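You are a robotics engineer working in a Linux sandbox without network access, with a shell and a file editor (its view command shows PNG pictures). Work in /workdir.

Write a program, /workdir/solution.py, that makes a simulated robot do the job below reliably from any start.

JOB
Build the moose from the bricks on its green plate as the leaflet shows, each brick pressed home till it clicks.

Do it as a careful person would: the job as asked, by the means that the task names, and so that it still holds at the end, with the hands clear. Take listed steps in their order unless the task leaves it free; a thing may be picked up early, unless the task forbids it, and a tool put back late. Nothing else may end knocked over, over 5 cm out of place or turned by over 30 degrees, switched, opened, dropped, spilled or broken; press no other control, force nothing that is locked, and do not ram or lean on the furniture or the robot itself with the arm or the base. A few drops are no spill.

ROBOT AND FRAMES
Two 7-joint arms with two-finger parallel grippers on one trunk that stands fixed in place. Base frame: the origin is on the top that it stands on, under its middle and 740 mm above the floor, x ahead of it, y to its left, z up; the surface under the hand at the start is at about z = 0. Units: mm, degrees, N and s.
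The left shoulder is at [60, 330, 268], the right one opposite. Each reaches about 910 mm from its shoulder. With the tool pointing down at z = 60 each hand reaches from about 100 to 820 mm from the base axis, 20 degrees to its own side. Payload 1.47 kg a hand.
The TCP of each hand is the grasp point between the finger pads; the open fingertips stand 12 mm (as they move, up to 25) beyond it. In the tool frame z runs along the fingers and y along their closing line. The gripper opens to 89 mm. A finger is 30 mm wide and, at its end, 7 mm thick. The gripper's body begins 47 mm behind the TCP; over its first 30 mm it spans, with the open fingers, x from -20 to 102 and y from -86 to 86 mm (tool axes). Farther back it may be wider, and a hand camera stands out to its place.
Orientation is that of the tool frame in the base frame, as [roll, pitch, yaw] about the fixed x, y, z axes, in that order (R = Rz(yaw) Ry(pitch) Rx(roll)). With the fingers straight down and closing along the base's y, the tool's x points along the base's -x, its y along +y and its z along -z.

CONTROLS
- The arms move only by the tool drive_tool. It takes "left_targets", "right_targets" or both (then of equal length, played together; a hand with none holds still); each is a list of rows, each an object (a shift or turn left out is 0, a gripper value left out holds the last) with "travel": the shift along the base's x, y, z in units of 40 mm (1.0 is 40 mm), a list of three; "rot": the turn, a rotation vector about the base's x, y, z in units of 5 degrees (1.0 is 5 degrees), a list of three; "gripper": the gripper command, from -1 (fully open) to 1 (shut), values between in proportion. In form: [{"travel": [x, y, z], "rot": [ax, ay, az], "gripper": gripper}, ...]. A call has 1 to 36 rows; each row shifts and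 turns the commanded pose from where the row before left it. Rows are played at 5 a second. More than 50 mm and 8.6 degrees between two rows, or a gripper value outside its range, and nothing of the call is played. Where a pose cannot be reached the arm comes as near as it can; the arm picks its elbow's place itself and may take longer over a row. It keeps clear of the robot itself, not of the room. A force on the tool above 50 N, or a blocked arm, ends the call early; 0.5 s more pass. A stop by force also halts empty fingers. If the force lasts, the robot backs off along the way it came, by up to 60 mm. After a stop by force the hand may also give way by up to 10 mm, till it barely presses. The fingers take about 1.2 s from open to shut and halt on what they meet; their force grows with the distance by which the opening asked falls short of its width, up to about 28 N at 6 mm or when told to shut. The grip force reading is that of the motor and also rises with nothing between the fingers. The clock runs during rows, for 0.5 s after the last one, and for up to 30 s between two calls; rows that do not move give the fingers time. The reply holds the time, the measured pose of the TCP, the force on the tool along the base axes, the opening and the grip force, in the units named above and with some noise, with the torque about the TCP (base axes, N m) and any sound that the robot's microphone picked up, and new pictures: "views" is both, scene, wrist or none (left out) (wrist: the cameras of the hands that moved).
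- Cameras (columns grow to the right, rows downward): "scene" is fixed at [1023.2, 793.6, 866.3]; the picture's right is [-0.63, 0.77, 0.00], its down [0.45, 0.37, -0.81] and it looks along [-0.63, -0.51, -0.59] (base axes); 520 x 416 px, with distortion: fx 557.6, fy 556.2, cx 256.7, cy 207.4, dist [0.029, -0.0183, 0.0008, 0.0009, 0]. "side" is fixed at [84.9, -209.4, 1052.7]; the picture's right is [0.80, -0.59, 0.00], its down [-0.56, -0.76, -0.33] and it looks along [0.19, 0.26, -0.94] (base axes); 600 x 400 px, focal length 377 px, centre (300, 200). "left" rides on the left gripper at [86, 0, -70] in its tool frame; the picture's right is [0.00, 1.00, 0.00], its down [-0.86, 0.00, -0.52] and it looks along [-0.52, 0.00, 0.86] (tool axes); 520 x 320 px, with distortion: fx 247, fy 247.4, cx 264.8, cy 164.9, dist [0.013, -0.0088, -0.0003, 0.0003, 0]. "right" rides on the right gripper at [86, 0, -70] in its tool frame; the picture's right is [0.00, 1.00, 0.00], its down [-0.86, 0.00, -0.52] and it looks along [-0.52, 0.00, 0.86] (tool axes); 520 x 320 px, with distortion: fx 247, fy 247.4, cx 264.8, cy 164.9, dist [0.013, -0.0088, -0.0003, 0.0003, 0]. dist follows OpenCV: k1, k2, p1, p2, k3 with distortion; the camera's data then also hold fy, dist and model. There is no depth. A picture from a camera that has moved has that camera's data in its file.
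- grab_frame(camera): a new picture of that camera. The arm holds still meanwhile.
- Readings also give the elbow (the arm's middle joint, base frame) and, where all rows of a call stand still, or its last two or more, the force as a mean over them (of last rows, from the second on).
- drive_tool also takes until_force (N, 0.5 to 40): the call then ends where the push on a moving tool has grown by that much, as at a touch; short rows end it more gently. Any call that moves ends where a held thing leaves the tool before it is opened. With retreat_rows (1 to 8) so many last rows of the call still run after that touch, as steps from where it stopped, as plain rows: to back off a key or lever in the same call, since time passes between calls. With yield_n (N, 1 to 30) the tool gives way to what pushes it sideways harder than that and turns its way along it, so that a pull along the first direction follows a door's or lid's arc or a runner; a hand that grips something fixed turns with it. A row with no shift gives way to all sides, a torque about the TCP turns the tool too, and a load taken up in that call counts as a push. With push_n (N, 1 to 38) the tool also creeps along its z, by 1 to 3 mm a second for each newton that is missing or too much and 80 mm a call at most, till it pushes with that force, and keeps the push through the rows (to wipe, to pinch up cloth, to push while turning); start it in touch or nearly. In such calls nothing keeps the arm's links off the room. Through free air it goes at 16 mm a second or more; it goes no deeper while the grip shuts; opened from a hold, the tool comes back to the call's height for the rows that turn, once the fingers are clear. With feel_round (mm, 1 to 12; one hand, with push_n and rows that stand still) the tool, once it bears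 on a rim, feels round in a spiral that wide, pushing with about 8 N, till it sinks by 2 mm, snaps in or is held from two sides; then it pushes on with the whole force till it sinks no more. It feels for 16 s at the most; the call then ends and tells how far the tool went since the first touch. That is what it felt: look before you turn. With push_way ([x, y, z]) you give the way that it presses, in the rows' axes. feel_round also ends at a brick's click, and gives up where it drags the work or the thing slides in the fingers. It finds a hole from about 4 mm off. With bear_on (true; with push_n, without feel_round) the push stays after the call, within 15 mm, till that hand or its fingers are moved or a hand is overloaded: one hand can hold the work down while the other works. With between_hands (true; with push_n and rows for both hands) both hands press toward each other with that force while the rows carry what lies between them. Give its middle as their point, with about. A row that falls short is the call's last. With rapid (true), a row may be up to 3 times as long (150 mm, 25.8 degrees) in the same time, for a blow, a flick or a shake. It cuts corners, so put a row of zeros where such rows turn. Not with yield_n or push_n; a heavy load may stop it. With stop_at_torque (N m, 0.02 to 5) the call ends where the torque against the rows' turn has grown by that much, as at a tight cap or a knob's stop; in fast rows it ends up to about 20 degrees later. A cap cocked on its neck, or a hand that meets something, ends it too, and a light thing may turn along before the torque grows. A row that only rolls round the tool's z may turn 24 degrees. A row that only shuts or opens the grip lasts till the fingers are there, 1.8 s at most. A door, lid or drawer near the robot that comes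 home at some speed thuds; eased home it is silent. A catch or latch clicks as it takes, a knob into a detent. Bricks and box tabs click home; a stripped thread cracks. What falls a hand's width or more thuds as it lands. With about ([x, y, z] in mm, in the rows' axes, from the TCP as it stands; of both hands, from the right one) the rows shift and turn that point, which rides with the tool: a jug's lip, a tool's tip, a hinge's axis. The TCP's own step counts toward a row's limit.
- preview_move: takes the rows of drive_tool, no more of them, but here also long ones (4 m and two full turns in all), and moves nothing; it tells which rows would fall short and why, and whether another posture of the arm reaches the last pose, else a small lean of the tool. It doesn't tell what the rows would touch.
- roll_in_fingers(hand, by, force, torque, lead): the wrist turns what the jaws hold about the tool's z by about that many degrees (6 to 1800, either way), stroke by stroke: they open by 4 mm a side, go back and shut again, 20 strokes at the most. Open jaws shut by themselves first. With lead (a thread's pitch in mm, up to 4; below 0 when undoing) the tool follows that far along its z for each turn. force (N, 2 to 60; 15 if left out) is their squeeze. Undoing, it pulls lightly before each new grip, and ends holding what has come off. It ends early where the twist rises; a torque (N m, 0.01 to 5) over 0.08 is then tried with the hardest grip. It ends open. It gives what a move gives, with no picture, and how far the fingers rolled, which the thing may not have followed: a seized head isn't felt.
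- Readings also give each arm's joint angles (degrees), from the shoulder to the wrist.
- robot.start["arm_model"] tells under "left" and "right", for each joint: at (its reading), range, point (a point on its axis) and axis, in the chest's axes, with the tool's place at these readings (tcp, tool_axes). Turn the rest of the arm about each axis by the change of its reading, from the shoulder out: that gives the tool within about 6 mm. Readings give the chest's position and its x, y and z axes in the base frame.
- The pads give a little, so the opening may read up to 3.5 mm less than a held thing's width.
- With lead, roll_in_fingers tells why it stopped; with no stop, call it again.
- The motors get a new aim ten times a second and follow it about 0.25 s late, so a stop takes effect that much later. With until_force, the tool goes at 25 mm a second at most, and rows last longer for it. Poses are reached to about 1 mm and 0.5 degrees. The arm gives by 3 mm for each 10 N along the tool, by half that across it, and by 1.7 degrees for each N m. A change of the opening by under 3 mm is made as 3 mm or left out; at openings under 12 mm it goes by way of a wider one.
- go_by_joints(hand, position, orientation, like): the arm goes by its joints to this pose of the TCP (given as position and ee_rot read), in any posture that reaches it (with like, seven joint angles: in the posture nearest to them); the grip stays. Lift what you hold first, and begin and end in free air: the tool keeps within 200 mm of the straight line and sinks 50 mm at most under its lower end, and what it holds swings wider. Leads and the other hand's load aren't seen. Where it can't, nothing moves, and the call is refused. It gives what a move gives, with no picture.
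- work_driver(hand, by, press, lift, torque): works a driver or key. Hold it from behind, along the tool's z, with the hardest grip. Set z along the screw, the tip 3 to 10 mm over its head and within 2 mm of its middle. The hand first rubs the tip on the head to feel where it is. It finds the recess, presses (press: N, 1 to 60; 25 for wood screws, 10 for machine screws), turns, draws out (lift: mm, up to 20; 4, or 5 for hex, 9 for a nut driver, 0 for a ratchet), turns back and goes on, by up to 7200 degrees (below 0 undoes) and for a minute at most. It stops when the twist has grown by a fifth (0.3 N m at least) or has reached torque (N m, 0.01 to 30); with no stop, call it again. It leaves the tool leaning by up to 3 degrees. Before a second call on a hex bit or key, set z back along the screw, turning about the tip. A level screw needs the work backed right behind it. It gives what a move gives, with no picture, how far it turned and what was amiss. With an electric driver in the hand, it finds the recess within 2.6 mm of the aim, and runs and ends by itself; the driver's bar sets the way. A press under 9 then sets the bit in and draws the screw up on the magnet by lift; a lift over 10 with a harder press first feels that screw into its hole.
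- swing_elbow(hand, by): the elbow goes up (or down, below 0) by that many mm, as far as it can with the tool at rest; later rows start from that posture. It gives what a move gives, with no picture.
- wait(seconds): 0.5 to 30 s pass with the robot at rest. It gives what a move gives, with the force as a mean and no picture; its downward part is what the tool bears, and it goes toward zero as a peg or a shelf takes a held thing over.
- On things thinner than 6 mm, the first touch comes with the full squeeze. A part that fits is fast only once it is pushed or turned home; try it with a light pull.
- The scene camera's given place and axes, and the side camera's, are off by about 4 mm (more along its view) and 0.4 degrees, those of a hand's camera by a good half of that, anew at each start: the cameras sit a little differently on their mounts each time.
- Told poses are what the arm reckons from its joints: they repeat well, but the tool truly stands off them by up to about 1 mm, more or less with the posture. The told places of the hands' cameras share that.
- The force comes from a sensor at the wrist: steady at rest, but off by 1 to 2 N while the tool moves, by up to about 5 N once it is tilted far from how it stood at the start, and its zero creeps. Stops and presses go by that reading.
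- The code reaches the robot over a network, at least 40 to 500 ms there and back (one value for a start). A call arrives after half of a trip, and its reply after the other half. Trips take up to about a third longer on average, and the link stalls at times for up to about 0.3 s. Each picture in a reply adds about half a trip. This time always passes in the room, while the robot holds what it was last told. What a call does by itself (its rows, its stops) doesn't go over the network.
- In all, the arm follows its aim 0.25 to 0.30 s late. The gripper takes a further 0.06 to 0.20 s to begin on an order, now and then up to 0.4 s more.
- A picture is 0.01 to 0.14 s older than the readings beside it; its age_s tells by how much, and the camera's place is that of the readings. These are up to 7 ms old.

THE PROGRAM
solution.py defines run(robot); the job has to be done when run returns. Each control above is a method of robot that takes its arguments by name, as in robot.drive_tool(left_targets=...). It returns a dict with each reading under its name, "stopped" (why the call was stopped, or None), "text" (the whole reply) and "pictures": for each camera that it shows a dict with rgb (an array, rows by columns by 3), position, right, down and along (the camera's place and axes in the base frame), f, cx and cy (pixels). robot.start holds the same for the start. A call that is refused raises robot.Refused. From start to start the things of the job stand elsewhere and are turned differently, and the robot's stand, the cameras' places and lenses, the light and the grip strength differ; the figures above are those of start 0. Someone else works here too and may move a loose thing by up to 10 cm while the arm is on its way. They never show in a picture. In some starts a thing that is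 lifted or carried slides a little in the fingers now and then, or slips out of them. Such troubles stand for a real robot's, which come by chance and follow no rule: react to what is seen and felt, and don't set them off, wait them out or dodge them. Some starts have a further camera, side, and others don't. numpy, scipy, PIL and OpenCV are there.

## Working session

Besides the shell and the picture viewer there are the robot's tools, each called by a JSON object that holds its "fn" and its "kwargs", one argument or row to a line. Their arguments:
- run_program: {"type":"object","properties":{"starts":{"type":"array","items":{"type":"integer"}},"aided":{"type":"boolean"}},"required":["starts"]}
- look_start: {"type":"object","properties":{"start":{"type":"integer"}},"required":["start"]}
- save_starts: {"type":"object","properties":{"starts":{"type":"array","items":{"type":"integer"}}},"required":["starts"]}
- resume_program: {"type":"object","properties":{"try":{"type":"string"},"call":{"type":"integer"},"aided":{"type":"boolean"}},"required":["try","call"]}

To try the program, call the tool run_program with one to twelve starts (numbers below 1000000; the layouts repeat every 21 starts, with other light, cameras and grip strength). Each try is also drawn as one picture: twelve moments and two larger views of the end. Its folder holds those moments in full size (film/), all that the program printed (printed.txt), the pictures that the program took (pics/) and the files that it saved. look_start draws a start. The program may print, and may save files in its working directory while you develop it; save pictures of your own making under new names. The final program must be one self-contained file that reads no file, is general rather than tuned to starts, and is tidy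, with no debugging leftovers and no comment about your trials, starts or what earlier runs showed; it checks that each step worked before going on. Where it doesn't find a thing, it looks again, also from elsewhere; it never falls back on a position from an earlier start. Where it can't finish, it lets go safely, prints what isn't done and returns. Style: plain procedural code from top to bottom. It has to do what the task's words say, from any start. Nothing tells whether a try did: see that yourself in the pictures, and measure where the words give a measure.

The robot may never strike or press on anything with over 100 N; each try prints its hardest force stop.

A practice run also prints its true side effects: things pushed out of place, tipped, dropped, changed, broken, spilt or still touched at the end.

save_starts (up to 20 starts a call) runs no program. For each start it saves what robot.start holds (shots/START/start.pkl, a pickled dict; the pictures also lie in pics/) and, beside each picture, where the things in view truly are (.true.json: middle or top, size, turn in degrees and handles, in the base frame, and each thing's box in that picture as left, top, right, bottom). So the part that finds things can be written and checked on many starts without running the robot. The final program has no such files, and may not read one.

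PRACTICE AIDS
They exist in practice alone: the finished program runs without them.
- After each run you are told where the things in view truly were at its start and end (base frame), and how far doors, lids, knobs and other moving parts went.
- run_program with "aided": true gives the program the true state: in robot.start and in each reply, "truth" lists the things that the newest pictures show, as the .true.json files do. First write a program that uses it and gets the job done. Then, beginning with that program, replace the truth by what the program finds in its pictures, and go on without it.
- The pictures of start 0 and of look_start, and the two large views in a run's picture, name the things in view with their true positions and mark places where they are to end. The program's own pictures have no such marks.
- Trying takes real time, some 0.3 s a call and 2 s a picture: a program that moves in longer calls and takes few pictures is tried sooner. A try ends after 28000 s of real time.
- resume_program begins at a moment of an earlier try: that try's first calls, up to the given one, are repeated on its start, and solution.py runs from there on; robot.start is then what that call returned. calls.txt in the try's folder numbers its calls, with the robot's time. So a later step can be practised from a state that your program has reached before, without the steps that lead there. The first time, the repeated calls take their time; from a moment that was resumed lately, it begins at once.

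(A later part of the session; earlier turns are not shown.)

```bash
cd /workdir/w && ls && wc -l vis.py mot.py main.py hook.py && cat mk.sh && cat vis.py | sed -n 1,420p
```

```text
a.png
acc.pkl
all.py
b.png
bak16
bak17
bak18
bak20
base.py
cal.pkl
cam.py
col.pkl
det0.pkl
det1.pkl
det10.pkl
det11.pkl
det12.pkl
det13.pkl
det14.pkl
det15.pkl
det16.pkl
det17.pkl
det18.pkl
det19.pkl
det2.pkl
det20.pkl
det3.pkl
det4.pkl
det5.pkl
det6.pkl
det7.pkl
det8.pkl
det9.pkl
dev.py
ed.py
exp.py
geo.py
hook.py
leaf.py
leaf0.png
leaf1.png
leaf2.png
lst.py
m0.png
m1.png
main.py
mk.sh
mont.py
mot.py
mp.py
o0.txt
o1.txt
o2.txt
pan.pkl
resume.txt
sc0.png
sc1.png
sc2.png
sv.py
sv2.py
sv3.py
t1.py
t10.py
t11.py
t12.py
t13.py
t14.py
t15.py
t16.py
t17.py
t18.py
t19.py
t2.py
t20.py
t21.py
t22.py
t23.py
t24.py
t3.py
t30.py
t4.py
t5.py
t6.py
t7.py
t8.py
t9.py
t_noise.py
tag0.pkl
tag1.pkl
tag10.pkl
tag11.pkl
tag12.pkl
tag13.pkl
tag14.pkl
tag15.pkl
tag16.pkl
tag17.pkl
tag18.pkl
tag19.pkl
tag2.pkl
tag20.pkl
tag3.pkl
tag4.pkl
tag5.pkl
tag6.pkl
tag7.pkl
tag8.pkl
tag9.pkl
tr.py
vis.py
  686 vis.py
  260 mot.py
  924 main.py
   41 hook.py
 1911 total
#!/bin/bash
# dev build: mk.sh [extra.py]
cd /workdir/w; cat vis.py mot.py main.py hook.py $1 > ../solution.py; python3 -m pyflakes ../solution.py 2>/dev/null; python3 -c "import ast;ast.parse(open('/workdir/solution.py').read())"
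from itertools import product

import cv2
import numpy as np
from scipy import fft
from scipy.ndimage import maximum_filter
from scipy.optimize import linear_sum_assignment
from scipy.spatial.transform import Rotation

# Sizes of the bricks and of the mat, in mm.
PITCH, HIGH, THIN, PLAY = 16.0, 19.2, 6.4, 0.1
STUD_HIGH, STUD_R, HOLE_R, TUBE_R, LIP, WALL = 4.2, 4.75, 3.0, 6.5, 3.5, 3.1
MAT = 9.0

# The leaflet in its order: colour, shape, middle in stud columns and rows of the plate, height above the plate, turn.
LEAFLET = [
    ('grey', '2x2', 1.5, 1.5, 0, 0), ('grey', '2x2', 5.5, 1.5, 0, 0), ('white', '2x2', 8.5, 4.5, 0, 0),
    ('brown', '2x2', 1.5, 1.5, HIGH, 0), ('brown', '2x2', 5.5, 1.5, HIGH, 0), ('white', '2x2', 8.5, 4.5, HIGH, 0),
    ('brown', '2x6', 3.5, 1.5, 2 * HIGH, 0), ('yellow', '2x2', 8.5, 4.5, 2 * HIGH, 0),
    ('brown', '2x3', 2, 1.5, 3 * HIGH, 0), ('brown', '2x4', 5.5, 1.5, 3 * HIGH, 0),
    ('brown', 'slope', 3.5, 1.5, 4 * HIGH, 180), ('brown', '2x4', 6.5, 1.5, 4 * HIGH, 0),
    ('brown', '2x2', 5.5, 1.5, 5 * HIGH, 0), ('black', 'long slope', 8, 1.5, 5 * HIGH, 0),
    ('beige', 'flat', 5.5, 1.5, 6 * HIGH, 90),
    ('beige', 'slope', 5.5, -0.5, 6 * HIGH + THIN, 90), ('beige', 'slope', 5.5, 3.5, 6 * HIGH + THIN, -90),
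    ('beige', 'round', 6, -1, 7 * HIGH + THIN, 0), ('beige', 'round', 6, 4, 7 * HIGH + THIN, 0),
]
ANTLERS = LEAFLET[-4:]
COLOURS = {'grey': (148, 150, 138), 'white': (248, 253, 223), 'brown': (110, 68, 18), 'yellow': (236, 170, 22),
           'beige': (228, 205, 132), 'black': (40, 31, 16), 'mat': (120, 170, 150), 'wood': (238, 205, 130)}

X, Y, Z = np.eye(3)
SIDE = {'left': 1, 'right': -1}
AREA, CELL = ((-160, -760), (620, 760)), 4
OUTER, INNER, LIMB = 0, 1, 2
SURE = 0.16

DOWN = np.diag([-1.0, 1, -1])
OPEN, WRIST, SHOULDER, REST, LOW, FAR = 88.7, 200, (60, 330), (230, 620, 280), 76, 30
LOOK, LIFT, HOVER = 70, 40, 30
ENTERED, FEELER = 3.55, (3, 0)
RETRIES = [(0, 0), (0, 0), (0, 0), (-0.7, 0), (0.7, 0), (0, 0.7), (0, -0.7)]
WIDER = [(-0.7, 0.7), (-0.7, -0.7), (0.7, 0.7), (0.7, -0.7), (0, 0), (-1.3, 0), (1.3, 0), (0, 1.3), (0, -1.3)]
ROCKS = [X, -X + Y, -X - Y, X - Y, X + Y, -X]
SURVEY = [(330, 520, 90), (330, 330, 90), (310, 160, 90), (400, 140, 10), (410, 150, 180), (410, 470, 180), (270, 530, 180),
          (100, 570, 180), (330, 520, -90), (330, 320, -90), (300, 120, -120), (270, 140, 180), (120, 130, 180), (120, 150, 135)]
CALIBRATION = [(-130, 100), (-45, 140), (45, 100), (130, 140)]
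NAMES = sorted({piece[1] for piece in LEAFLET})

MOUNT = {hand: np.eye(4) for hand in SIDE}
AIM, NOW, SCENE = {}, {}, {}


# ---------------------------------------------------------------- geometry

def turn(vector):
    return Rotation.from_rotvec(vector, degrees=True).as_matrix()


def turn_of(matrix):
    return Rotation.from_matrix(matrix).as_rotvec(degrees=True)


def pose(place=(0, 0, 0), rotation=np.eye(3)):
    frame = np.eye(4)
    frame[:3, :3], frame[:3, 3] = rotation, place
    return frame


def inverse(frame):
    return pose(-frame[:3, 3] @ frame[:3, :3], frame[:3, :3].T)


def apply(frame, points):
    return points @ frame[:3, :3].T + frame[:3, 3]


def backed(frame, by):
    return frame @ pose(-Z * by)


def raised(frame, by):
    return pose(Z * by) @ frame


def nudged(frame, step):
    return pose(frame[:3, 3] + step[:3], turn(step[3:]) @ frame[:3, :3])


def difference(frame, other):
    return np.r_[frame[:3, 3] - other[:3, 3], turn_of(frame[:3, :3] @ other[:3, :3].T)]


def unit(vectors):
    return vectors / (np.linalg.norm(vectors, axis=-1, keepdims=True) + 1e-9)


def angle_between(first, second):
    return np.degrees(np.arccos(np.clip(unit(first) @ unit(second), -1, 1)))


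def grid_points(low, high, step, z):
    xs, ys = np.meshgrid(np.arange(low[0], high[0], step), np.arange(low[1], high[1], step), indexing='ij')
    return np.dstack([xs, ys, np.full(xs.shape, z)]).astype(float)


def box(frame, low, high):
    low, high = np.array(low, float), np.array(high, float)
    return frame @ pose((low + high) / 2), (high - low) / 2


def rod(start, end, radius):
    axis = unit(end - start)
    across = unit(np.cross(axis, X if abs(axis[0]) < 0.9 else Y))
    frame = pose(start, np.c_[across, np.cross(axis, across), axis])
    return box(frame, (-radius, -radius, 0), (radius, radius, np.linalg.norm(end - start)))


def first_hit(eye, rays, boxes):
    """Where each ray first enters a box, in lengths of that ray."""
    nearest = np.full(len(rays), np.inf)
    for frame, half in boxes:
        origin = (eye - frame[:3, 3]) @ frame[:3, :3]
        slope = 1 / (frame[:3, :3].T @ rays.T + 1e-12)
        middle, spread = -origin[:, None] * slope, half[:, None] * np.abs(slope)
        enter, leave = (middle - spread).max(0), (middle + spread).min(0)
        nearest = np.where((enter < leave) & (enter > 0), np.minimum(nearest, enter), nearest)
    return nearest


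# ---------------------------------------------------------------- shapes
# An edge point is a row: place, direction, the normals of its two faces, its kind, its weight,
# the response that chance would give it, and whether it belongs to the body.

def line_edge(start, end, first, second, traits):
    count = max(1, round(np.linalg.norm(end - start) / 2.5))
    return [np.r_[start + (end - start) * (k + 0.5) / count, unit(end - start), first, second, traits] for k in range(count)]


def ring_edge(middle, radius, face, outward, traits):
    spokes = turn(np.outer(np.linspace(0, 360, round(2.5 * radius), endpoint=False), Z)) @ X
    return [np.r_[middle + radius * spoke, np.cross(Z, spoke), face, outward * spoke, traits] for spoke in spokes]


def barrel_edges(middle, radius, height):
    edges = []
    for angle in range(0, 360, 15):
        foot = middle + radius * turn(Z * angle) @ X
        edges += line_edge(foot, foot + Z * height, turn(Z * (angle - 7.5)) @ X, turn(Z * (angle + 7.5)) @ X, (LIMB, 1, 0, 1))
    return edges


def make_shape(long, wide, height, sloped=False):
    """A piece with its origin in the middle of its underside; a slope falls toward x."""
    a, b = long * PITCH / 2 - PLAY, wide * PITCH / 2 - PLAY
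    body, faint = (OUTER, 1, 0.03, 1), (OUTER, 0.7, 0.3, 1)
    far_end = [(a, LIP), (PITCH - a, height)] if sloped else [(a, height)]
    profile = np.array([(x, 0, z) for x, z in [(-a, 0), (a, 0), *far_end, (-a, height)]])
    edges = []
    if long == 1:
        edges += ring_edge(Z * height, a, Z, 1, body) + ring_edge(Z * 0, a, -Z, 1, body) + ring_edge(Z * 0, STUD_R, -Z, 0, body)
        edges += barrel_edges(Z * 0, a, height) + barrel_edges(Z * height, STUD_R, STUD_HIGH)
    else:
        following = np.roll(profile, -1, 0)
        normals = unit(np.cross(Y, profile - following)) * -1
        for k, corner in enumerate(profile):
            edges += line_edge(corner - b * Y, corner + b * Y, normals[k - 1], normals[k], faint if sloped and k in (2, 3) else body)
            for side in (-Y, Y):
                edges += line_edge(corner + b * side, following[k] + b * side, normals[k], side, body)
    if wide == 2:
        rim = [np.array([x * (a - WALL), y * (b - WALL), 0]) for x, y in ((-1, -1), (1, -1), (1, 1), (-1, 1))]
        for start, end in zip(rim, rim[1:] + rim[:1]):
            edges += line_edge(start, end, -Z, -Z, body)
        for x in np.arange(1, long) - long / 2:
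            edges += ring_edge(X * x * PITCH, TUBE_R, -Z, 0, (OUTER, 0.7, 0.2, 1))
    studs = np.array([((i - (long - 1) / 2) * PITCH, (j - (wide - 1) / 2) * PITCH, height)
                      for i in range(1 if sloped else long) for j in range(wide)])
    for foot in studs:
        edges += ring_edge(foot + Z * STUD_HIGH, STUD_R, Z, 1, (OUTER, 0.3, 0.2, 0))
        edges += ring_edge(foot + Z * STUD_HIGH, HOLE_R, Z, 0, (OUTER, 0.7, 0.25, 0))
        edges += ring_edge(foot, STUD_R, Z, 1, (INNER, 0.5, 0.3, 0))
    hull = np.array([(x, y, z) for x, _, z in profile for y in (-b, b)] + list(studs + Z * STUD_HIGH))
    return {'edges': np.array(edges), 'studs': studs, 'hull': hull, 'half': np.array([a, b, height / 2]), 'height': height, 'sloped': sloped, 'long': long,
            'radius': a if long == 1 else np.hypot(a, b), 'repeat': 360 if sloped else 0 if long == 1 else 90 if long == wide else 180}


SHAPES = {'2x2': make_shape(2, 2, HIGH), '2x3': make_shape(3, 2, HIGH), '2x4': make_shape(4, 2, HIGH), '2x6': make_shape(6, 2, HIGH),
          'flat': make_shape(6, 2, THIN), 'slope': make_shape(2, 2, HIGH, True), 'long slope': make_shape(3, 2, HIGH, True),
          'round': make_shape(1, 1, HIGH), 'plate': make_shape(10, 6, THIN)}


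def corners(shape):
    a, b, h = shape['half']
    return np.array([(x, y, z) for x in (-a, a) for y in (-b, b) for z in (0, 2 * h)])


def middle_of(shape, frame):
    return apply(frame, Z * shape['height'] / 2)


def footprint(shape, frame, points):
    """How far points lie outside a piece, seen from above."""
    hull = cv2.convexHull(apply(frame, corners(shape))[:, :2].astype(np.float32))[:, 0]
    sides = unit(np.roll(hull, -1, 0) - hull) @ [[0, -1], [1, 0]]
    return ((points[..., None, :2] - hull) * sides).sum(-1).max(-1)


def resting(shape, rotation, place, ground):
    return pose(np.r_[place[:2] - rotation[:2, 2] * shape['height'] / 2, ground - (shape['hull'] @ rotation[2]).min()], rotation)


def finger_reach(width):
    return np.interp(width, [0, 16, 32, 40, 50, 70, 89], [24.3, 25.3, 24.7, 24.0, 22.8, 18.6, 12.1])


def hand_boxes(tool, width):
    """The gripper as boxes: first the two fingers, then their links, the body and the camera."""
    tip, inner = finger_reach(width), width / 2
    sides = [tool, tool @ pose(rotation=turn(Z * 180))]
    boxes = [box(side, (-15, inner, tip - 30), (15, inner + 8, tip)) for side in sides]
    boxes += [box(side, (-15, inner, tip - 60), (15, inner + 16, tip - 25)) for side in sides]
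    boxes += [box(side, (-18, inner, tip - 100), (18, inner + 42, tip - 55)) for side in sides]
    return boxes + [box(tool, (-24, -52, -80), (24, 52, -47)), box(tool, (-40, -52, -230), (40, 52, -80)),
                    box(tool, (-58, -18, -115), (-30, 18, -72)), box(tool, (35, -22, -125), (108, 22, -58))]


def drum(frame, radius, low, high):
    """An upright cylinder as four boxes."""
    return [box(frame @ pose(rotation=turn(Z * yaw)), (-0.93 * radius, -0.39 * radius, low), (0.93 * radius, 0.39 * radius, high))
            for yaw in (0, 45, 90, 135)]


def stand_boxes():
    boxes = drum(pose(), 51, 0, 45) + [box(pose(), (-115, -28, 40), (70, 28, 97)), rod(Z * 90, np.array([-150, 0, 620.0]), 20)]
    for side in SIDE.values():
        foot = pose((SHOULDER[0], SHOULDER[1] * side, 0))
        boxes += drum(foot, 53, 0, 330) + drum(foot, 65, 0, 11) + [box(foot, (-100, -40, 0), (0, 40, 60))]
    return boxes


STAND = stand_boxes()


# ---------------------------------------------------------------- pictures

def make_view(picture, hand, tool):
    """A hand camera's picture without distortion, with its edges."""
    f, cx, cy = picture['f'], picture['cx'], picture['cy']
    size = picture['rgb'].shape[1::-1]
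    lens = np.array([[f, 0, cx], [0, picture.get('fy', f), cy], [0, 0, 1]])
    maps = cv2.initUndistortRectifyMap(lens, np.array(picture.get('dist', np.zeros(5)), float), None,
                                       np.array([[f, 0, cx], [0, f, cy], [0, 0, 1]]), size, cv2.CV_32FC1)
    rgb = cv2.remap(picture['rgb'].astype(np.float32), *maps, cv2.INTER_CUBIC, borderMode=cv2.BORDER_REPLICATE).clip(0, 255)
    smooth, level = cv2.GaussianBlur(rgb, (0, 0), 0.6), cv2.GaussianBlur(rgb, (0, 0), 2.5) + 14
    gx, gy = (cv2.Scharr(smooth, -1, *way) / 32 / level for way in ((1, 0), (0, 1)))
    tensor = np.dstack([(gx * gx).mean(2), (gx * gy).mean(2), (gy * gy).mean(2)])
    dimness = (level ** -2).mean(2)
    grain = np.percentile((tensor[..., 0] + tensor[..., 2]) / dimness, 20)
    tensor /= (0.022 ** 2 + 4 * grain * dimness)[..., None]
    field = np.dstack([tensor[..., 0] - tensor[..., 2], 2 * tensor[..., 1]]) / (tensor[..., :1] + tensor[..., 2:] + 1)
    axes = Rotation.from_matrix(np.c_[picture['right'], picture['down'], picture['along']]).as_matrix()
    return {'hand': hand, 'tool': tool, 'told': pose(picture['position'], axes), 'f': f, 'centre': np.array([cx, cy]),
            'rgb': rgb.astype(np.uint8), 'tensor': tensor.astype(np.float16), 'field': field.astype(np.float16),
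            'depth': np.full(rgb.shape[:2], 1e4, np.float16)}


def screened(view, boxes):
    """The view with what lies behind these boxes counted as unseen."""
    eye, size = camera(view), view['depth'].shape
    rows, columns = np.mgrid[1:size[0]:2, 1:size[1]:2]
    rays = np.c_[(np.c_[columns.ravel(), rows.ravel()] - view['centre']) / view['f'], np.ones(rows.size)] @ eye[:3, :3].T
    depth = first_hit(eye[:3, 3], rays, boxes).reshape(rows.shape).clip(0, 1e4).astype(np.float32)
    depth = cv2.resize(cv2.erode(depth, np.ones((5, 5))), size[::-1], interpolation=cv2.INTER_NEAREST)
    return dict(view, depth=np.minimum(view['depth'], depth).astype(np.float16))


def camera(view):
    return view['told'] @ MOUNT[view['hand']]


def project(view, points):
    """Pixels and depths of points, and whether the camera sees them."""
    frame = camera(view)
    local = (points - frame[:3, 3]) @ frame[:3, :3]
    depth = np.maximum(local[..., 2], 1e-3)
    pixels = view['centre'] + view['f'] * local[..., :2] / depth[..., None]
    rows, columns = view['depth'].shape
    inside = (np.abs(pixels - [columns / 2, rows / 2]) < [columns / 2 - 4, rows / 2 - 4]).all(-1)
    at = np.where(inside[..., None], pixels, 0).astype(int)
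    return pixels, depth, inside & (depth < view['depth'][at[..., 1], at[..., 0]])


def sample(image, pixels, blur=0.0):
    grid = np.clip(pixels, 0, np.array(image.shape[1::-1]) - 1).reshape(len(pixels), -1, 2)
    low, high = (grid.min((0, 1)) - 3 * blur).clip(0).astype(int), (grid.max((0, 1)) + 3 * blur).astype(int) + 2
    patch = image[low[1]:high[1], low[0]:high[0]].astype(np.float32)
    if blur:
        patch = cv2.GaussianBlur(patch, (0, 0), blur)
    values = cv2.remap(patch, (grid - low).astype(np.float32), None, cv2.INTER_LINEAR, borderMode=cv2.BORDER_REPLICATE)
    return values.reshape(pixels.shape[:-1] + image.shape[2:])


def best_views(views, place, most=5, radius=18):
    """The views that show a place nearest, most fully and in the best light."""
    ring = place + radius * np.array([[0, 0, 0], X, Y, -X, -Y])
    rated = []
    for k, view in enumerate(views):
        pixels, _, seen = project(view, ring)
        if seen.mean() > 0.5:
            light = min(sample(view['rgb'], pixels).mean() + 5, 50)
            rated.append((-seen.mean() ** 2 * light ** 0.5 / np.linalg.norm(camera(view)[:3, 3] - place), k))
    return [views[k] for _, k in sorted(rated)[:most]]


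# ---------------------------------------------------------------- fitting shapes to pictures

def facing(edges, eye):
    """Which edge points show from an eye, and which of them lie on the outline."""
    sight = eye[..., None, :] - edges[:, :3]
    first, second = (sight * edges[:, 6:9]).sum(-1) > 0, (sight * edges[:, 9:12]).sum(-1) > 0
    return np.choose(edges[:, 12].astype(int), [first | second, first & second, first ^ second]), first ^ second


def outline(view, edges, frame, boxes=()):
    """The edge points that a view shows: places, pixels, normals, pixels per mm, weights and chance responses."""
    eye = camera(view)[:3, 3]
    shows, rim = facing(edges, apply(inverse(frame), eye))
    edges, rim = edges[shows], rim[shows]
    points = apply(frame, edges[:, :3])
    pixels, depth, seen = project(view, points)
    seen &= first_hit(eye, points - eye, boxes) > 0.999
    scale = view['f'] / depth
    along = (project(view, points + 0.5 * edges[:, 3:6] @ frame[:3, :3].T)[0] - pixels) * 2 / scale[:, None]
    weights = edges[:, 13] * np.linalg.norm(along, axis=1).clip(0, 1.2)
    chance = edges[:, 14] + 0.3 * rim * edges[:, 15]
    return [values[seen] for values in (points, pixels, unit(along) @ [[0, 1], [-1, 0]], scale, weights, chance)]


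def edge_strength(tensor, normals):
    nx, ny = normals[..., 0], normals[..., 1]
    return np.maximum(tensor[..., 0] * nx * nx + 2 * tensor[..., 1] * nx * ny + tensor[..., 2] * ny * ny, 0)


def evidence(views, edges, frame, boxes=()):
    """By how much the views' edges agree with a pose beyond chance: as a sum for each view, and as a mean."""
    total, weight = 0, 1e-6
    for view in views:
        _, pixels, normals, _, weights, chance = outline(view, edges, frame, boxes)
        if len(pixels):
            tensor = sample(view['tensor'], pixels)
            energy = tensor[:, 0] + tensor[:, 2]
            total += ((2 * edge_strength(tensor, normals) - energy) / (energy + 1) - chance) @ weights
            weight += weights.sum()
    return total / max(len(views), 1), total / weight


def edge_equations(view, edges, frame, reach, boxes=()):
    """For each edge point: how a twist moves it across itself, how far off the picture's edge lies, and a weight."""
    points, pixels, normals, scale, weights, _ = outline(view, edges, frame, boxes)
    if len(points) < 10:
        return np.zeros((0, 6)), np.zeros(0), np.zeros(0)
    window = np.maximum(reach * scale, 1.0)
    steps = np.arange(-int(2 * window.max()) - 1, int(2 * window.max()) + 1.1)
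    tensor = sample(view['tensor'], pixels[:, None] + steps[:, None] * normals[:, None])
    across, energy = edge_strength(tensor, normals[:, None]), tensor[..., 0] + tensor[..., 2]
    quality = np.maximum(2 * across - energy, 0) / (energy + 2.5)
    size = np.sqrt(across)
    before, here, after = size[:, :-2], size[:, 1:-1], size[:, 2:]
    offset = steps[1:-1] + np.clip(0.5 * (after - before) / np.maximum(2 * here - before - after, 1e-6), -0.5, 0.5)
    merit = ((here >= before) & (here > after)) * quality[:, 1:-1] * np.exp(-0.5 * (offset / window[:, None]) ** 2)
    best = np.arange(len(points)), merit.argmax(1)
    push = np.c_[normals, -((pixels - view['centre']) * normals).sum(1) / view['f']] @ camera(view)[:3, :3].T * scale[:, None]
    return np.c_[push, np.cross(points, push)], offset[best], weights * merit[best] ** 2 / (merit.sum(1) + 1e-6)


def about(frame):
    """Turns a small motion about a frame's origin (mm, degrees) into a twist about the base's origin."""
    twist = np.eye(6)
    twist[:3, 3:] = np.cross(np.eye(3), frame[:3, 3])
    twist[:, 3:] *= np.pi / 180
    return twist


def refine(views, edges, start, freedom, reaches=(2.5, 2, 1.5, 1, 1, 0.7), boxes=lambda frame: (), axes=np.eye(3)):
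    """Draw a pose onto the views' edges; freedom tells how far it may shift along and turn about the axes."""
    both = np.kron(np.eye(2), axes)
    frame, stiffness = start, both @ np.diag(1 / np.array(freedom, float) ** 2) @ both.T
    for reach in reaches:
        slopes, offsets, weights = map(np.concatenate, zip(*[edge_equations(view, edges, frame, reach, boxes(frame)) for view in views]))
        slopes = slopes @ about(frame)
        weighted = slopes.T * weights / 2
        frame = nudged(frame, np.linalg.solve(weighted @ slopes + stiffness, weighted @ offsets - stiffness @ difference(frame, start)))
    return frame


def search(views, shape, frames, shift, step=1.5):
    """The best of these poses of a shape when each may slide level by up to shift, with its score."""
    edges, frames = shape['edges'], np.array(frames)
    middle = middle_of(shape, frames[0]) + Z * 0.3 * shape['height']
    size = fft.next_fast_len(int(2 * (shape['radius'] + shift + 14) / step))
    low = middle[:2] - size * step / 2
    points = edges[:, :3] @ frames[:, :3, :3].transpose(0, 2, 1) + frames[:, None, :3, 3]
    tangents = edges[:, 3:6] @ frames[:, :3, :3].transpose(0, 2, 1)
    spectrum, norm = 0, 1e-6
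    for view in views:
        eye = camera(view)[:3, 3]
        pixels, depth, seen = project(view, grid_points(low, low + (size - 0.5) * step, step, middle[2]))
        scale = view['f'] / max(depth[size // 2, size // 2], 60)
        field = sample(view['field'], pixels, 0.6 * step * scale) * seen[..., None]
        along = (project(view, points + tangents * 0.5)[0] - project(view, points)[0]) @ [1, 1j] * 2 / scale
        weights = edges[:, 13] * np.abs(along).clip(0, 1.2) * facing(edges, ((eye - frames[:, :3, 3])[:, None] @ frames[:, :3, :3])[:, 0])[0]
        cast = eye + (points - eye) * ((middle[2] - eye[2]) / (points[..., 2:] - eye[2]))
        cells = np.rint((cast[..., :2] - low) / step).astype(int) % size
        templates = np.zeros((len(frames), size, size), np.complex64)
        np.add.at(templates, (np.arange(len(frames))[:, None], cells[..., 0], cells[..., 1]),
                  (-weights * np.exp(2j * np.angle(along))).astype(np.complex64))
        spectrum = spectrum + fft.fft2(templates, overwrite_x=True).conj() * fft.fft2(field[..., 0] + 1j * field[..., 1])
        norm = norm + weights.sum(1)
    slides = np.arange(-int(shift / step), int(shift / step) + 1)
    scores = fft.ifft2(spectrum, overwrite_x=True).real[:, slides[:, None], slides] / np.sqrt(norm)[:, None, None]
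    k, i, j = np.unravel_index(scores.argmax(), scores.shape)
```

```bash
cd /workdir/w && sed -n 420,700p vis.py
```

```text
    k, i, j = np.unravel_index(scores.argmax(), scores.shape)
    return scores[k, i, j], pose((slides[i] * step, slides[j] * step, 0)) @ frames[k]


def calibrate(views, frame):
    """Fit the mounts of both hand cameras and the plate's pose to views of the plate."""
    edges = SHAPES['plate']['edges']
    mounts = np.concatenate([difference(MOUNT[hand], pose()) for hand in SIDE])
    stiffness = np.r_[[1e-3] * 6, np.tile([1 / 5, 1 / 5, 1 / 16, 12, 12, 12], 2)]
    for reach in (7, 7, 5, 4, 3, 3, 2, 2, 1.5, 1, 1, 0.7):
        normal, pull = np.diag(stiffness), -stiffness * np.r_[np.zeros(6), mounts]
        for view in views:
            slopes, offsets, weights = edge_equations(view, edges[edges[:, 15] > 0] if reach > 2.5 else edges, frame, reach)
            eye, first = camera(view), 6 if view['hand'] == 'left' else 12
            full = np.zeros((len(slopes), 18))
            full[:, :6] = slopes @ about(frame)
            full[:, first:first + 6] = -slopes @ about(eye) @ np.kron(np.eye(2), eye[:3, :3])
            weighted = full.T * weights * 20 / (weights.sum() + 20)
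            normal, pull = normal + weighted @ full, pull + weighted @ offsets
        step = np.linalg.solve(normal, pull)
        frame, mounts = nudged(frame, step[:6]), mounts + step[6:]
        MOUNT.update(left=nudged(pose(), mounts[:6]), right=nudged(pose(), mounts[6:]))
    return frame


# ---------------------------------------------------------------- finding things

def chart(views, measure, z):
    """Each view's measure on the cells of the work area, and how well the view sees each cell."""
    points = grid_points(*AREA, CELL, z)
    values, weights = [], []
    for view in views:
        pixels, _, seen = project(view, points)
        values.append(sample(measure(view), pixels))
        weights.append((seen * (250 / np.linalg.norm(points - camera(view)[:3, 3], axis=-1)) ** 3).astype(np.float32))
    return np.array(values), np.array(weights)


def mosaic(views):
    colours, weights = chart(views, lambda view: cv2.GaussianBlur(view['rgb'], (0, 0), 1.2), MAT)
    weights = weights * (colours.mean(-1) + 5)
    return cv2.split(np.einsum('vxyc,vxy->xyc', colours, weights) / (weights.sum(0)[..., None] + 0.1))


def cornerness(view):
    tensor = view['tensor'].astype(np.float32)
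    tensor /= tensor[..., :1] + tensor[..., 2:] + 10
    xx, xy, yy = cv2.split(cv2.GaussianBlur(tensor, (0, 0), 5))
    return xx + yy - np.hypot(xx - yy, 2 * xy)


def clutter(views):
    """How much the views agree that something with corners lies on each cell."""
    values, weights = chart(views, cornerness, 20)
    mean = np.exp((np.log(values + 0.02) * weights).sum(0) / (weights.sum(0) + 1e-6)) * (weights.sum(0) > 0.1)
    return cv2.GaussianBlur(mean, (0, 0), 1.5)


def peak(values):
    return np.r_[AREA[0] + CELL * np.array(np.unravel_index(values.argmax(), values.shape)), 0.0]


def find_mat(views):
    red, green, _ = mosaic(views)
    mask = cv2.morphologyEx((green > 1.08 * red).astype(np.uint8), cv2.MORPH_OPEN, np.ones((3, 3)))
    count, labels, stats, _ = cv2.connectedComponentsWithStats(mask)
    if count < 2:
        return None
    mask = labels == 1 + stats[1:, cv2.CC_STAT_AREA].argmax()
    mask &= (mask.sum(1) > 0.45 * mask.sum(1).max())[:, None] & (mask.sum(0) > 0.45 * mask.sum(0).max())
    middle, sides, angle = cv2.minAreaRect(np.argwhere(mask).astype(np.float32) * CELL)
    return pose(np.r_[np.add(middle, AREA[0]), 0], turn(Z * angle)), np.array(sides) / 2 + 3


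def off_mat(mat, points):
    """How far points lie outside the mat (below 0: inside)."""
    frame, half = mat
    return (np.abs(apply(inverse(frame), points)[..., :2]) - half).max(-1)


def find_plate(views):
    red, green, blue = mosaic(views)
    place = peak(cv2.blur((green - np.maximum(red, blue)).clip(0, None), (24, 24)))
    shape = SHAPES['plate']
    return search(best_views(views, place, 4, 60), shape, [resting(shape, turn(Z * yaw), place, MAT - 2) for yaw in range(0, 180, 3)], 50, 2.5)[1]


def lies(shape, fallen):
    """For each face that a piece may rest on, its turns about the vertical."""
    bases = [(0 * X, shape['repeat'])] + [(180 * X, shape['repeat'])] * fallen
    if shape['long'] == 1:
        bases.append((90 * Y, 360))
    elif fallen and shape['sloped']:
        face = np.degrees(np.arctan2(HIGH + STUD_HIGH - LIP, 2 * shape['half'][0] - PITCH / 2 - STUD_R))
        bases += [(base, 360) for base in (90 * X, -90 * X, -90 * Y, (180 - face) * Y)]
    elif fallen:
        bases += [(90 * X, 360)] + [(90 * Y, 360)] * (2 < shape['long'] < 6)
    steps = max(shape['radius'], 18) / 260
    return [turn(np.outer(np.linspace(0, repeat, max(1, round(repeat * steps)), endpoint=False), Z)) @ turn(base) for base, repeat in bases]


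def stances(shape, place, mat, fallen):
    """The poses in which a piece may rest around a place, in groups of one tilt and height."""
    frame, half = mat
    radius, gap, local = shape['radius'], off_mat(mat, place), apply(inverse(frame), place)
    groups = []
    for spins in lies(shape, fallen):
        for ground in [0.0] * int(gap > -10) + [MAT] * int(gap < radius):
            groups.append([resting(shape, spin, place, ground) for spin in spins])
        for axis in (0, 1):
            if max(gap, abs(abs(local[axis]) - half[axis])) < radius + 10:
                hinge = np.cross(Z, frame[:3, axis] * np.sign(local[axis]))
                groups += [[resting(shape, turn(hinge * tilt) @ spin, place, 0) for spin in spins] for tilt in (11, 23)]
    return groups


def grounded(shape, frame, mat):
    """A piece's pose set flat on the mat or the table, or None if it leans or lies on something else."""
    middle, axis = middle_of(shape, frame), np.abs(frame[2, :3]).argmax()
    up = frame[:3, axis] * np.sign(frame[2, axis])
    flat = resting(shape, turn(unit(np.cross(up, Z)) * angle_between(up, Z)) @ frame[:3, :3], middle, 0)
    height, gap = middle[2] - middle_of(shape, flat)[2], off_mat(mat, middle)
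    at_edge = abs(gap) < shape['radius'] + 5
    ground = MAT * (height > MAT / 2 if at_edge else gap < 0)
    return raised(flat, ground) if angle_between(up, Z) < (4 if at_edge else 8) and abs(height - ground) < 5 else None


def tint(views, shape, frame, mat):
    """A piece's colour in the light that the ground around it shows, as logarithms."""
    a, b, h = shape['half']
    if shape['long'] > 1 and frame[2, 2] < 0.8:
        return None
    if shape['sloped']:
        spots = [(x, y, np.interp(x, [PITCH - a, a], [HIGH, LIP])) for x in (20 - a, a - 6) for y in (-9, 0, 9)]
    elif shape['long'] == 1:
        spots = [(x, y, 2 * h) for x in (-4.4, 4.4) for y in (-4.4, 4.4)]
    else:
        spots = [(x, y, 2 * h) for x in np.arange(PITCH - a, a - 8, PITCH) for y in (-12, 0, 12)] + [(4 - a, 0, 2 * h), (a - 4, 0, 2 * h)]
    spots = apply(frame, np.array(spots))
    around = grid_points(frame[:2, 3] - a - 30, frame[:2, 3] + a + 30, 5, 0).reshape(-1, 3)
    gap, side = footprint(shape, frame, around), off_mat(mat, around)
    near = (gap > 6) & (gap < 18) & (np.abs(side) > 8)
    around, on_mat = around[near], side[near] < 0
    around[:, 2] = MAT * on_mat
    ground = np.log(np.where(on_mat[:, None], COLOURS['mat'], COLOURS['wood']))
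    values, weights = [], []
    for view in views:
        eye = camera(view)[:3, 3]
        pixels, _, seen = project(view, spots)
        beside, _, free = project(view, around)
        free &= first_hit(eye, around - eye, [box(frame, (-a - 2, -b - 2, 0), (a + 2, b + 2, 2 * h + 6))]) > 1
        if seen.sum() > 2 and free.sum() > 5:
            light = np.log(sample(view['rgb'], beside[free]) + 4) - ground[free]
            values.append(np.median(np.log(sample(view['rgb'], pixels[seen]) + 4), 0) - np.median(light, 0))
            weights.append(np.exp(2 * min(np.percentile(light.mean(1), 20), -0.3)))
    if not values:
        return None
    return np.percentile(values, 40, axis=0, weights=weights, method='inverted_cdf')


def colour_gap(shade, colour):
    if shade is None:
        return 0.5
    gap = shade - np.log(COLOURS[colour])
    return np.hypot(1.5 * gap[:2].mean(), 0.6 * (gap[0] - gap[2]))


def guesses(views, place, mat, fallen=()):
    """Shapes and poses that might explain what lies at a place; fallen shapes may lie on any face."""
    views = best_views(views, place * [1, 1, 0] + Z * 18)
    if not views:
        return []
    rough = [(*search(views[:4], SHAPES[name], group, SHAPES[name]['half'][0] + 6), name)
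             for name in NAMES for group in stances(SHAPES[name], place, mat, name in fallen)]
    rough.sort(key=lambda item: -item[0])
    found = []
    for k, (score, start, name) in enumerate(rough):
        if score < 0.45 * rough[0][0] * (name != 'round') or sum(other[2] == name for other in rough[:k]) >= 3 + 3 * (name in fallen):
            continue
        shape = SHAPES[name]
        level = abs(off_mat(mat, start[:3, 3])) > shape['radius'] + 5
        for start in [start] + [start @ pose(Z * HIGH, turn(Y * 180))] * int(name == 'round' and start[2, 2] < 0.5):
            frame = refine(views, shape['edges'], start, [5, 5, 1, 0.3, 0.3, 10] if level else [5, 5, 3, 6, 6, 10], (2.5, 2, 1.5, 1, 1))
            score, mean = evidence(views, shape['edges'], frame)
            if mean > 0.06 and clear_of_stand(apply(frame, corners(shape) * 0.7)).all():
                flat = grounded(shape, frame, mat)
                found.append({'shape': name, 'pose': frame if flat is None else flat, 'score': score, 'mean': mean})
    return found


def clear_of_stand(points):
    """Whether points lie beside the feet of the arms and the trunk."""
    x, y = points[..., 0], np.abs(points[..., 1])
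    return (np.hypot(x - SHOULDER[0], y - SHOULDER[1]) > 62) & (np.hypot(x, y) > 50) & ((np.abs(x - 5) > 55) | (np.abs(y - SHOULDER[1]) > 45))


def settle(pool, known):
    """The best guesses that don't overlap, each with the other shapes that it might have."""
    things = []
    for guess in sorted(pool, key=lambda item: -item['score']):
        if any(overlap(guess, other) for other in known):
            continue
        rivals = [thing for thing in things if overlap(guess, thing)]
        if not rivals:
            things.append(dict(guess, options={guess['shape']: guess}))
        elif len(rivals) == 1:
            rivals[0]['options'].setdefault(guess['shape'], guess)
    return things


def overlap(first, second):
    if np.linalg.norm(first['pose'][:2, 3] - second['pose'][:2, 3]) > SHAPES[first['shape']]['radius'] + SHAPES[second['shape']]['radius'] + 20:
        return False

    def inside(one, other):
        spots = np.array([(x, y, 1) for x in np.linspace(-0.85, 0.85, 7) for y in (-0.8, 0, 0.8)]) * SHAPES[one['shape']]['half']
        return (footprint(SHAPES[other['shape']], other['pose'], apply(one['pose'], spots)) < -2).any()
    return inside(first, second) or inside(second, first)


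def find_things(views, mat, known, fallen, region, tries):
    """Things in a region of the chart that aren't among the known ones, the clearest first."""
    cells = grid_points(*AREA, CELL, 0)
    busy = clutter(views) * region
    pool, things, tried = [], [], []
    for _ in range(tries):
        clear = [thing for thing in things if thing['mean'] > 0.2]
        left = busy * np.all([footprint(SHAPES[thing['shape']], thing['pose'], cells) > 15 for thing in known + clear], 0)
        middles = [middle_of(SHAPES[thing['shape']], thing['pose']) * [1, 1, 0] for thing in clear]
        untried = [middle for middle in middles if np.linalg.norm(tried - middle, axis=1).min() > 20]
        if not untried and left.max() < 0.08:
            break
        place = untried[0] if untried else peak(left)
        tried.append(place)
        busy[np.linalg.norm(cells - place, axis=-1) < 22] = 0
        pool += guesses(views, place, mat, fallen)
        things = settle(pool, known)
    for thing in things:
        shape = SHAPES[thing['shape']]
        thing['tint'] = tint(best_views(views, middle_of(shape, thing['pose']), 7), shape, thing['pose'], mat)
    return things


def likeness(thing, colour, name):
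    """How well a thing passes for a piece of the leaflet; below 0 it doesn't."""
    if name not in thing['options']:
        return -1
    option = thing['options'][name]
    return 2 * option['score'] / thing['score'] - 1.9 + 1.8 * min(option['mean'] / 0.25, 1) - min(colour_gap(thing['tint'], colour), 1.2)


def match_up(things, wanted):
    """For each wanted piece the thing that is taken for it, or None."""
    merit = np.array([[likeness(thing, *piece[:2]) for thing in things] + [0.0] * len(wanted) for piece in wanted], ndmin=2)
    return [things[k] if k < len(things) else None for k in linear_sum_assignment(-merit)[1]]


def mat_ends(mat):
    """How far ahead of the robot the mat begins and ends."""
    ahead = apply(mat[0], np.array([(x, y, 0) for x in (-1, 1) for y in (-1, 1)]) * np.r_[mat[1], 0])[:, 0]
    return ahead.min(), ahead.max()


def work_region(mat):
    cells, (near, far) = grid_points(*AREA, CELL, 0), mat_ends(mat)
    region = (cells[..., 0] > near - 260) & (cells[..., 0] < far - 19) & (np.abs(cells[..., 1] - mat[0][1, 3]) < 520)
    return region & (cv2.erode(clear_of_stand(cells).astype(np.uint8), np.ones((7, 7))) > 0)
```

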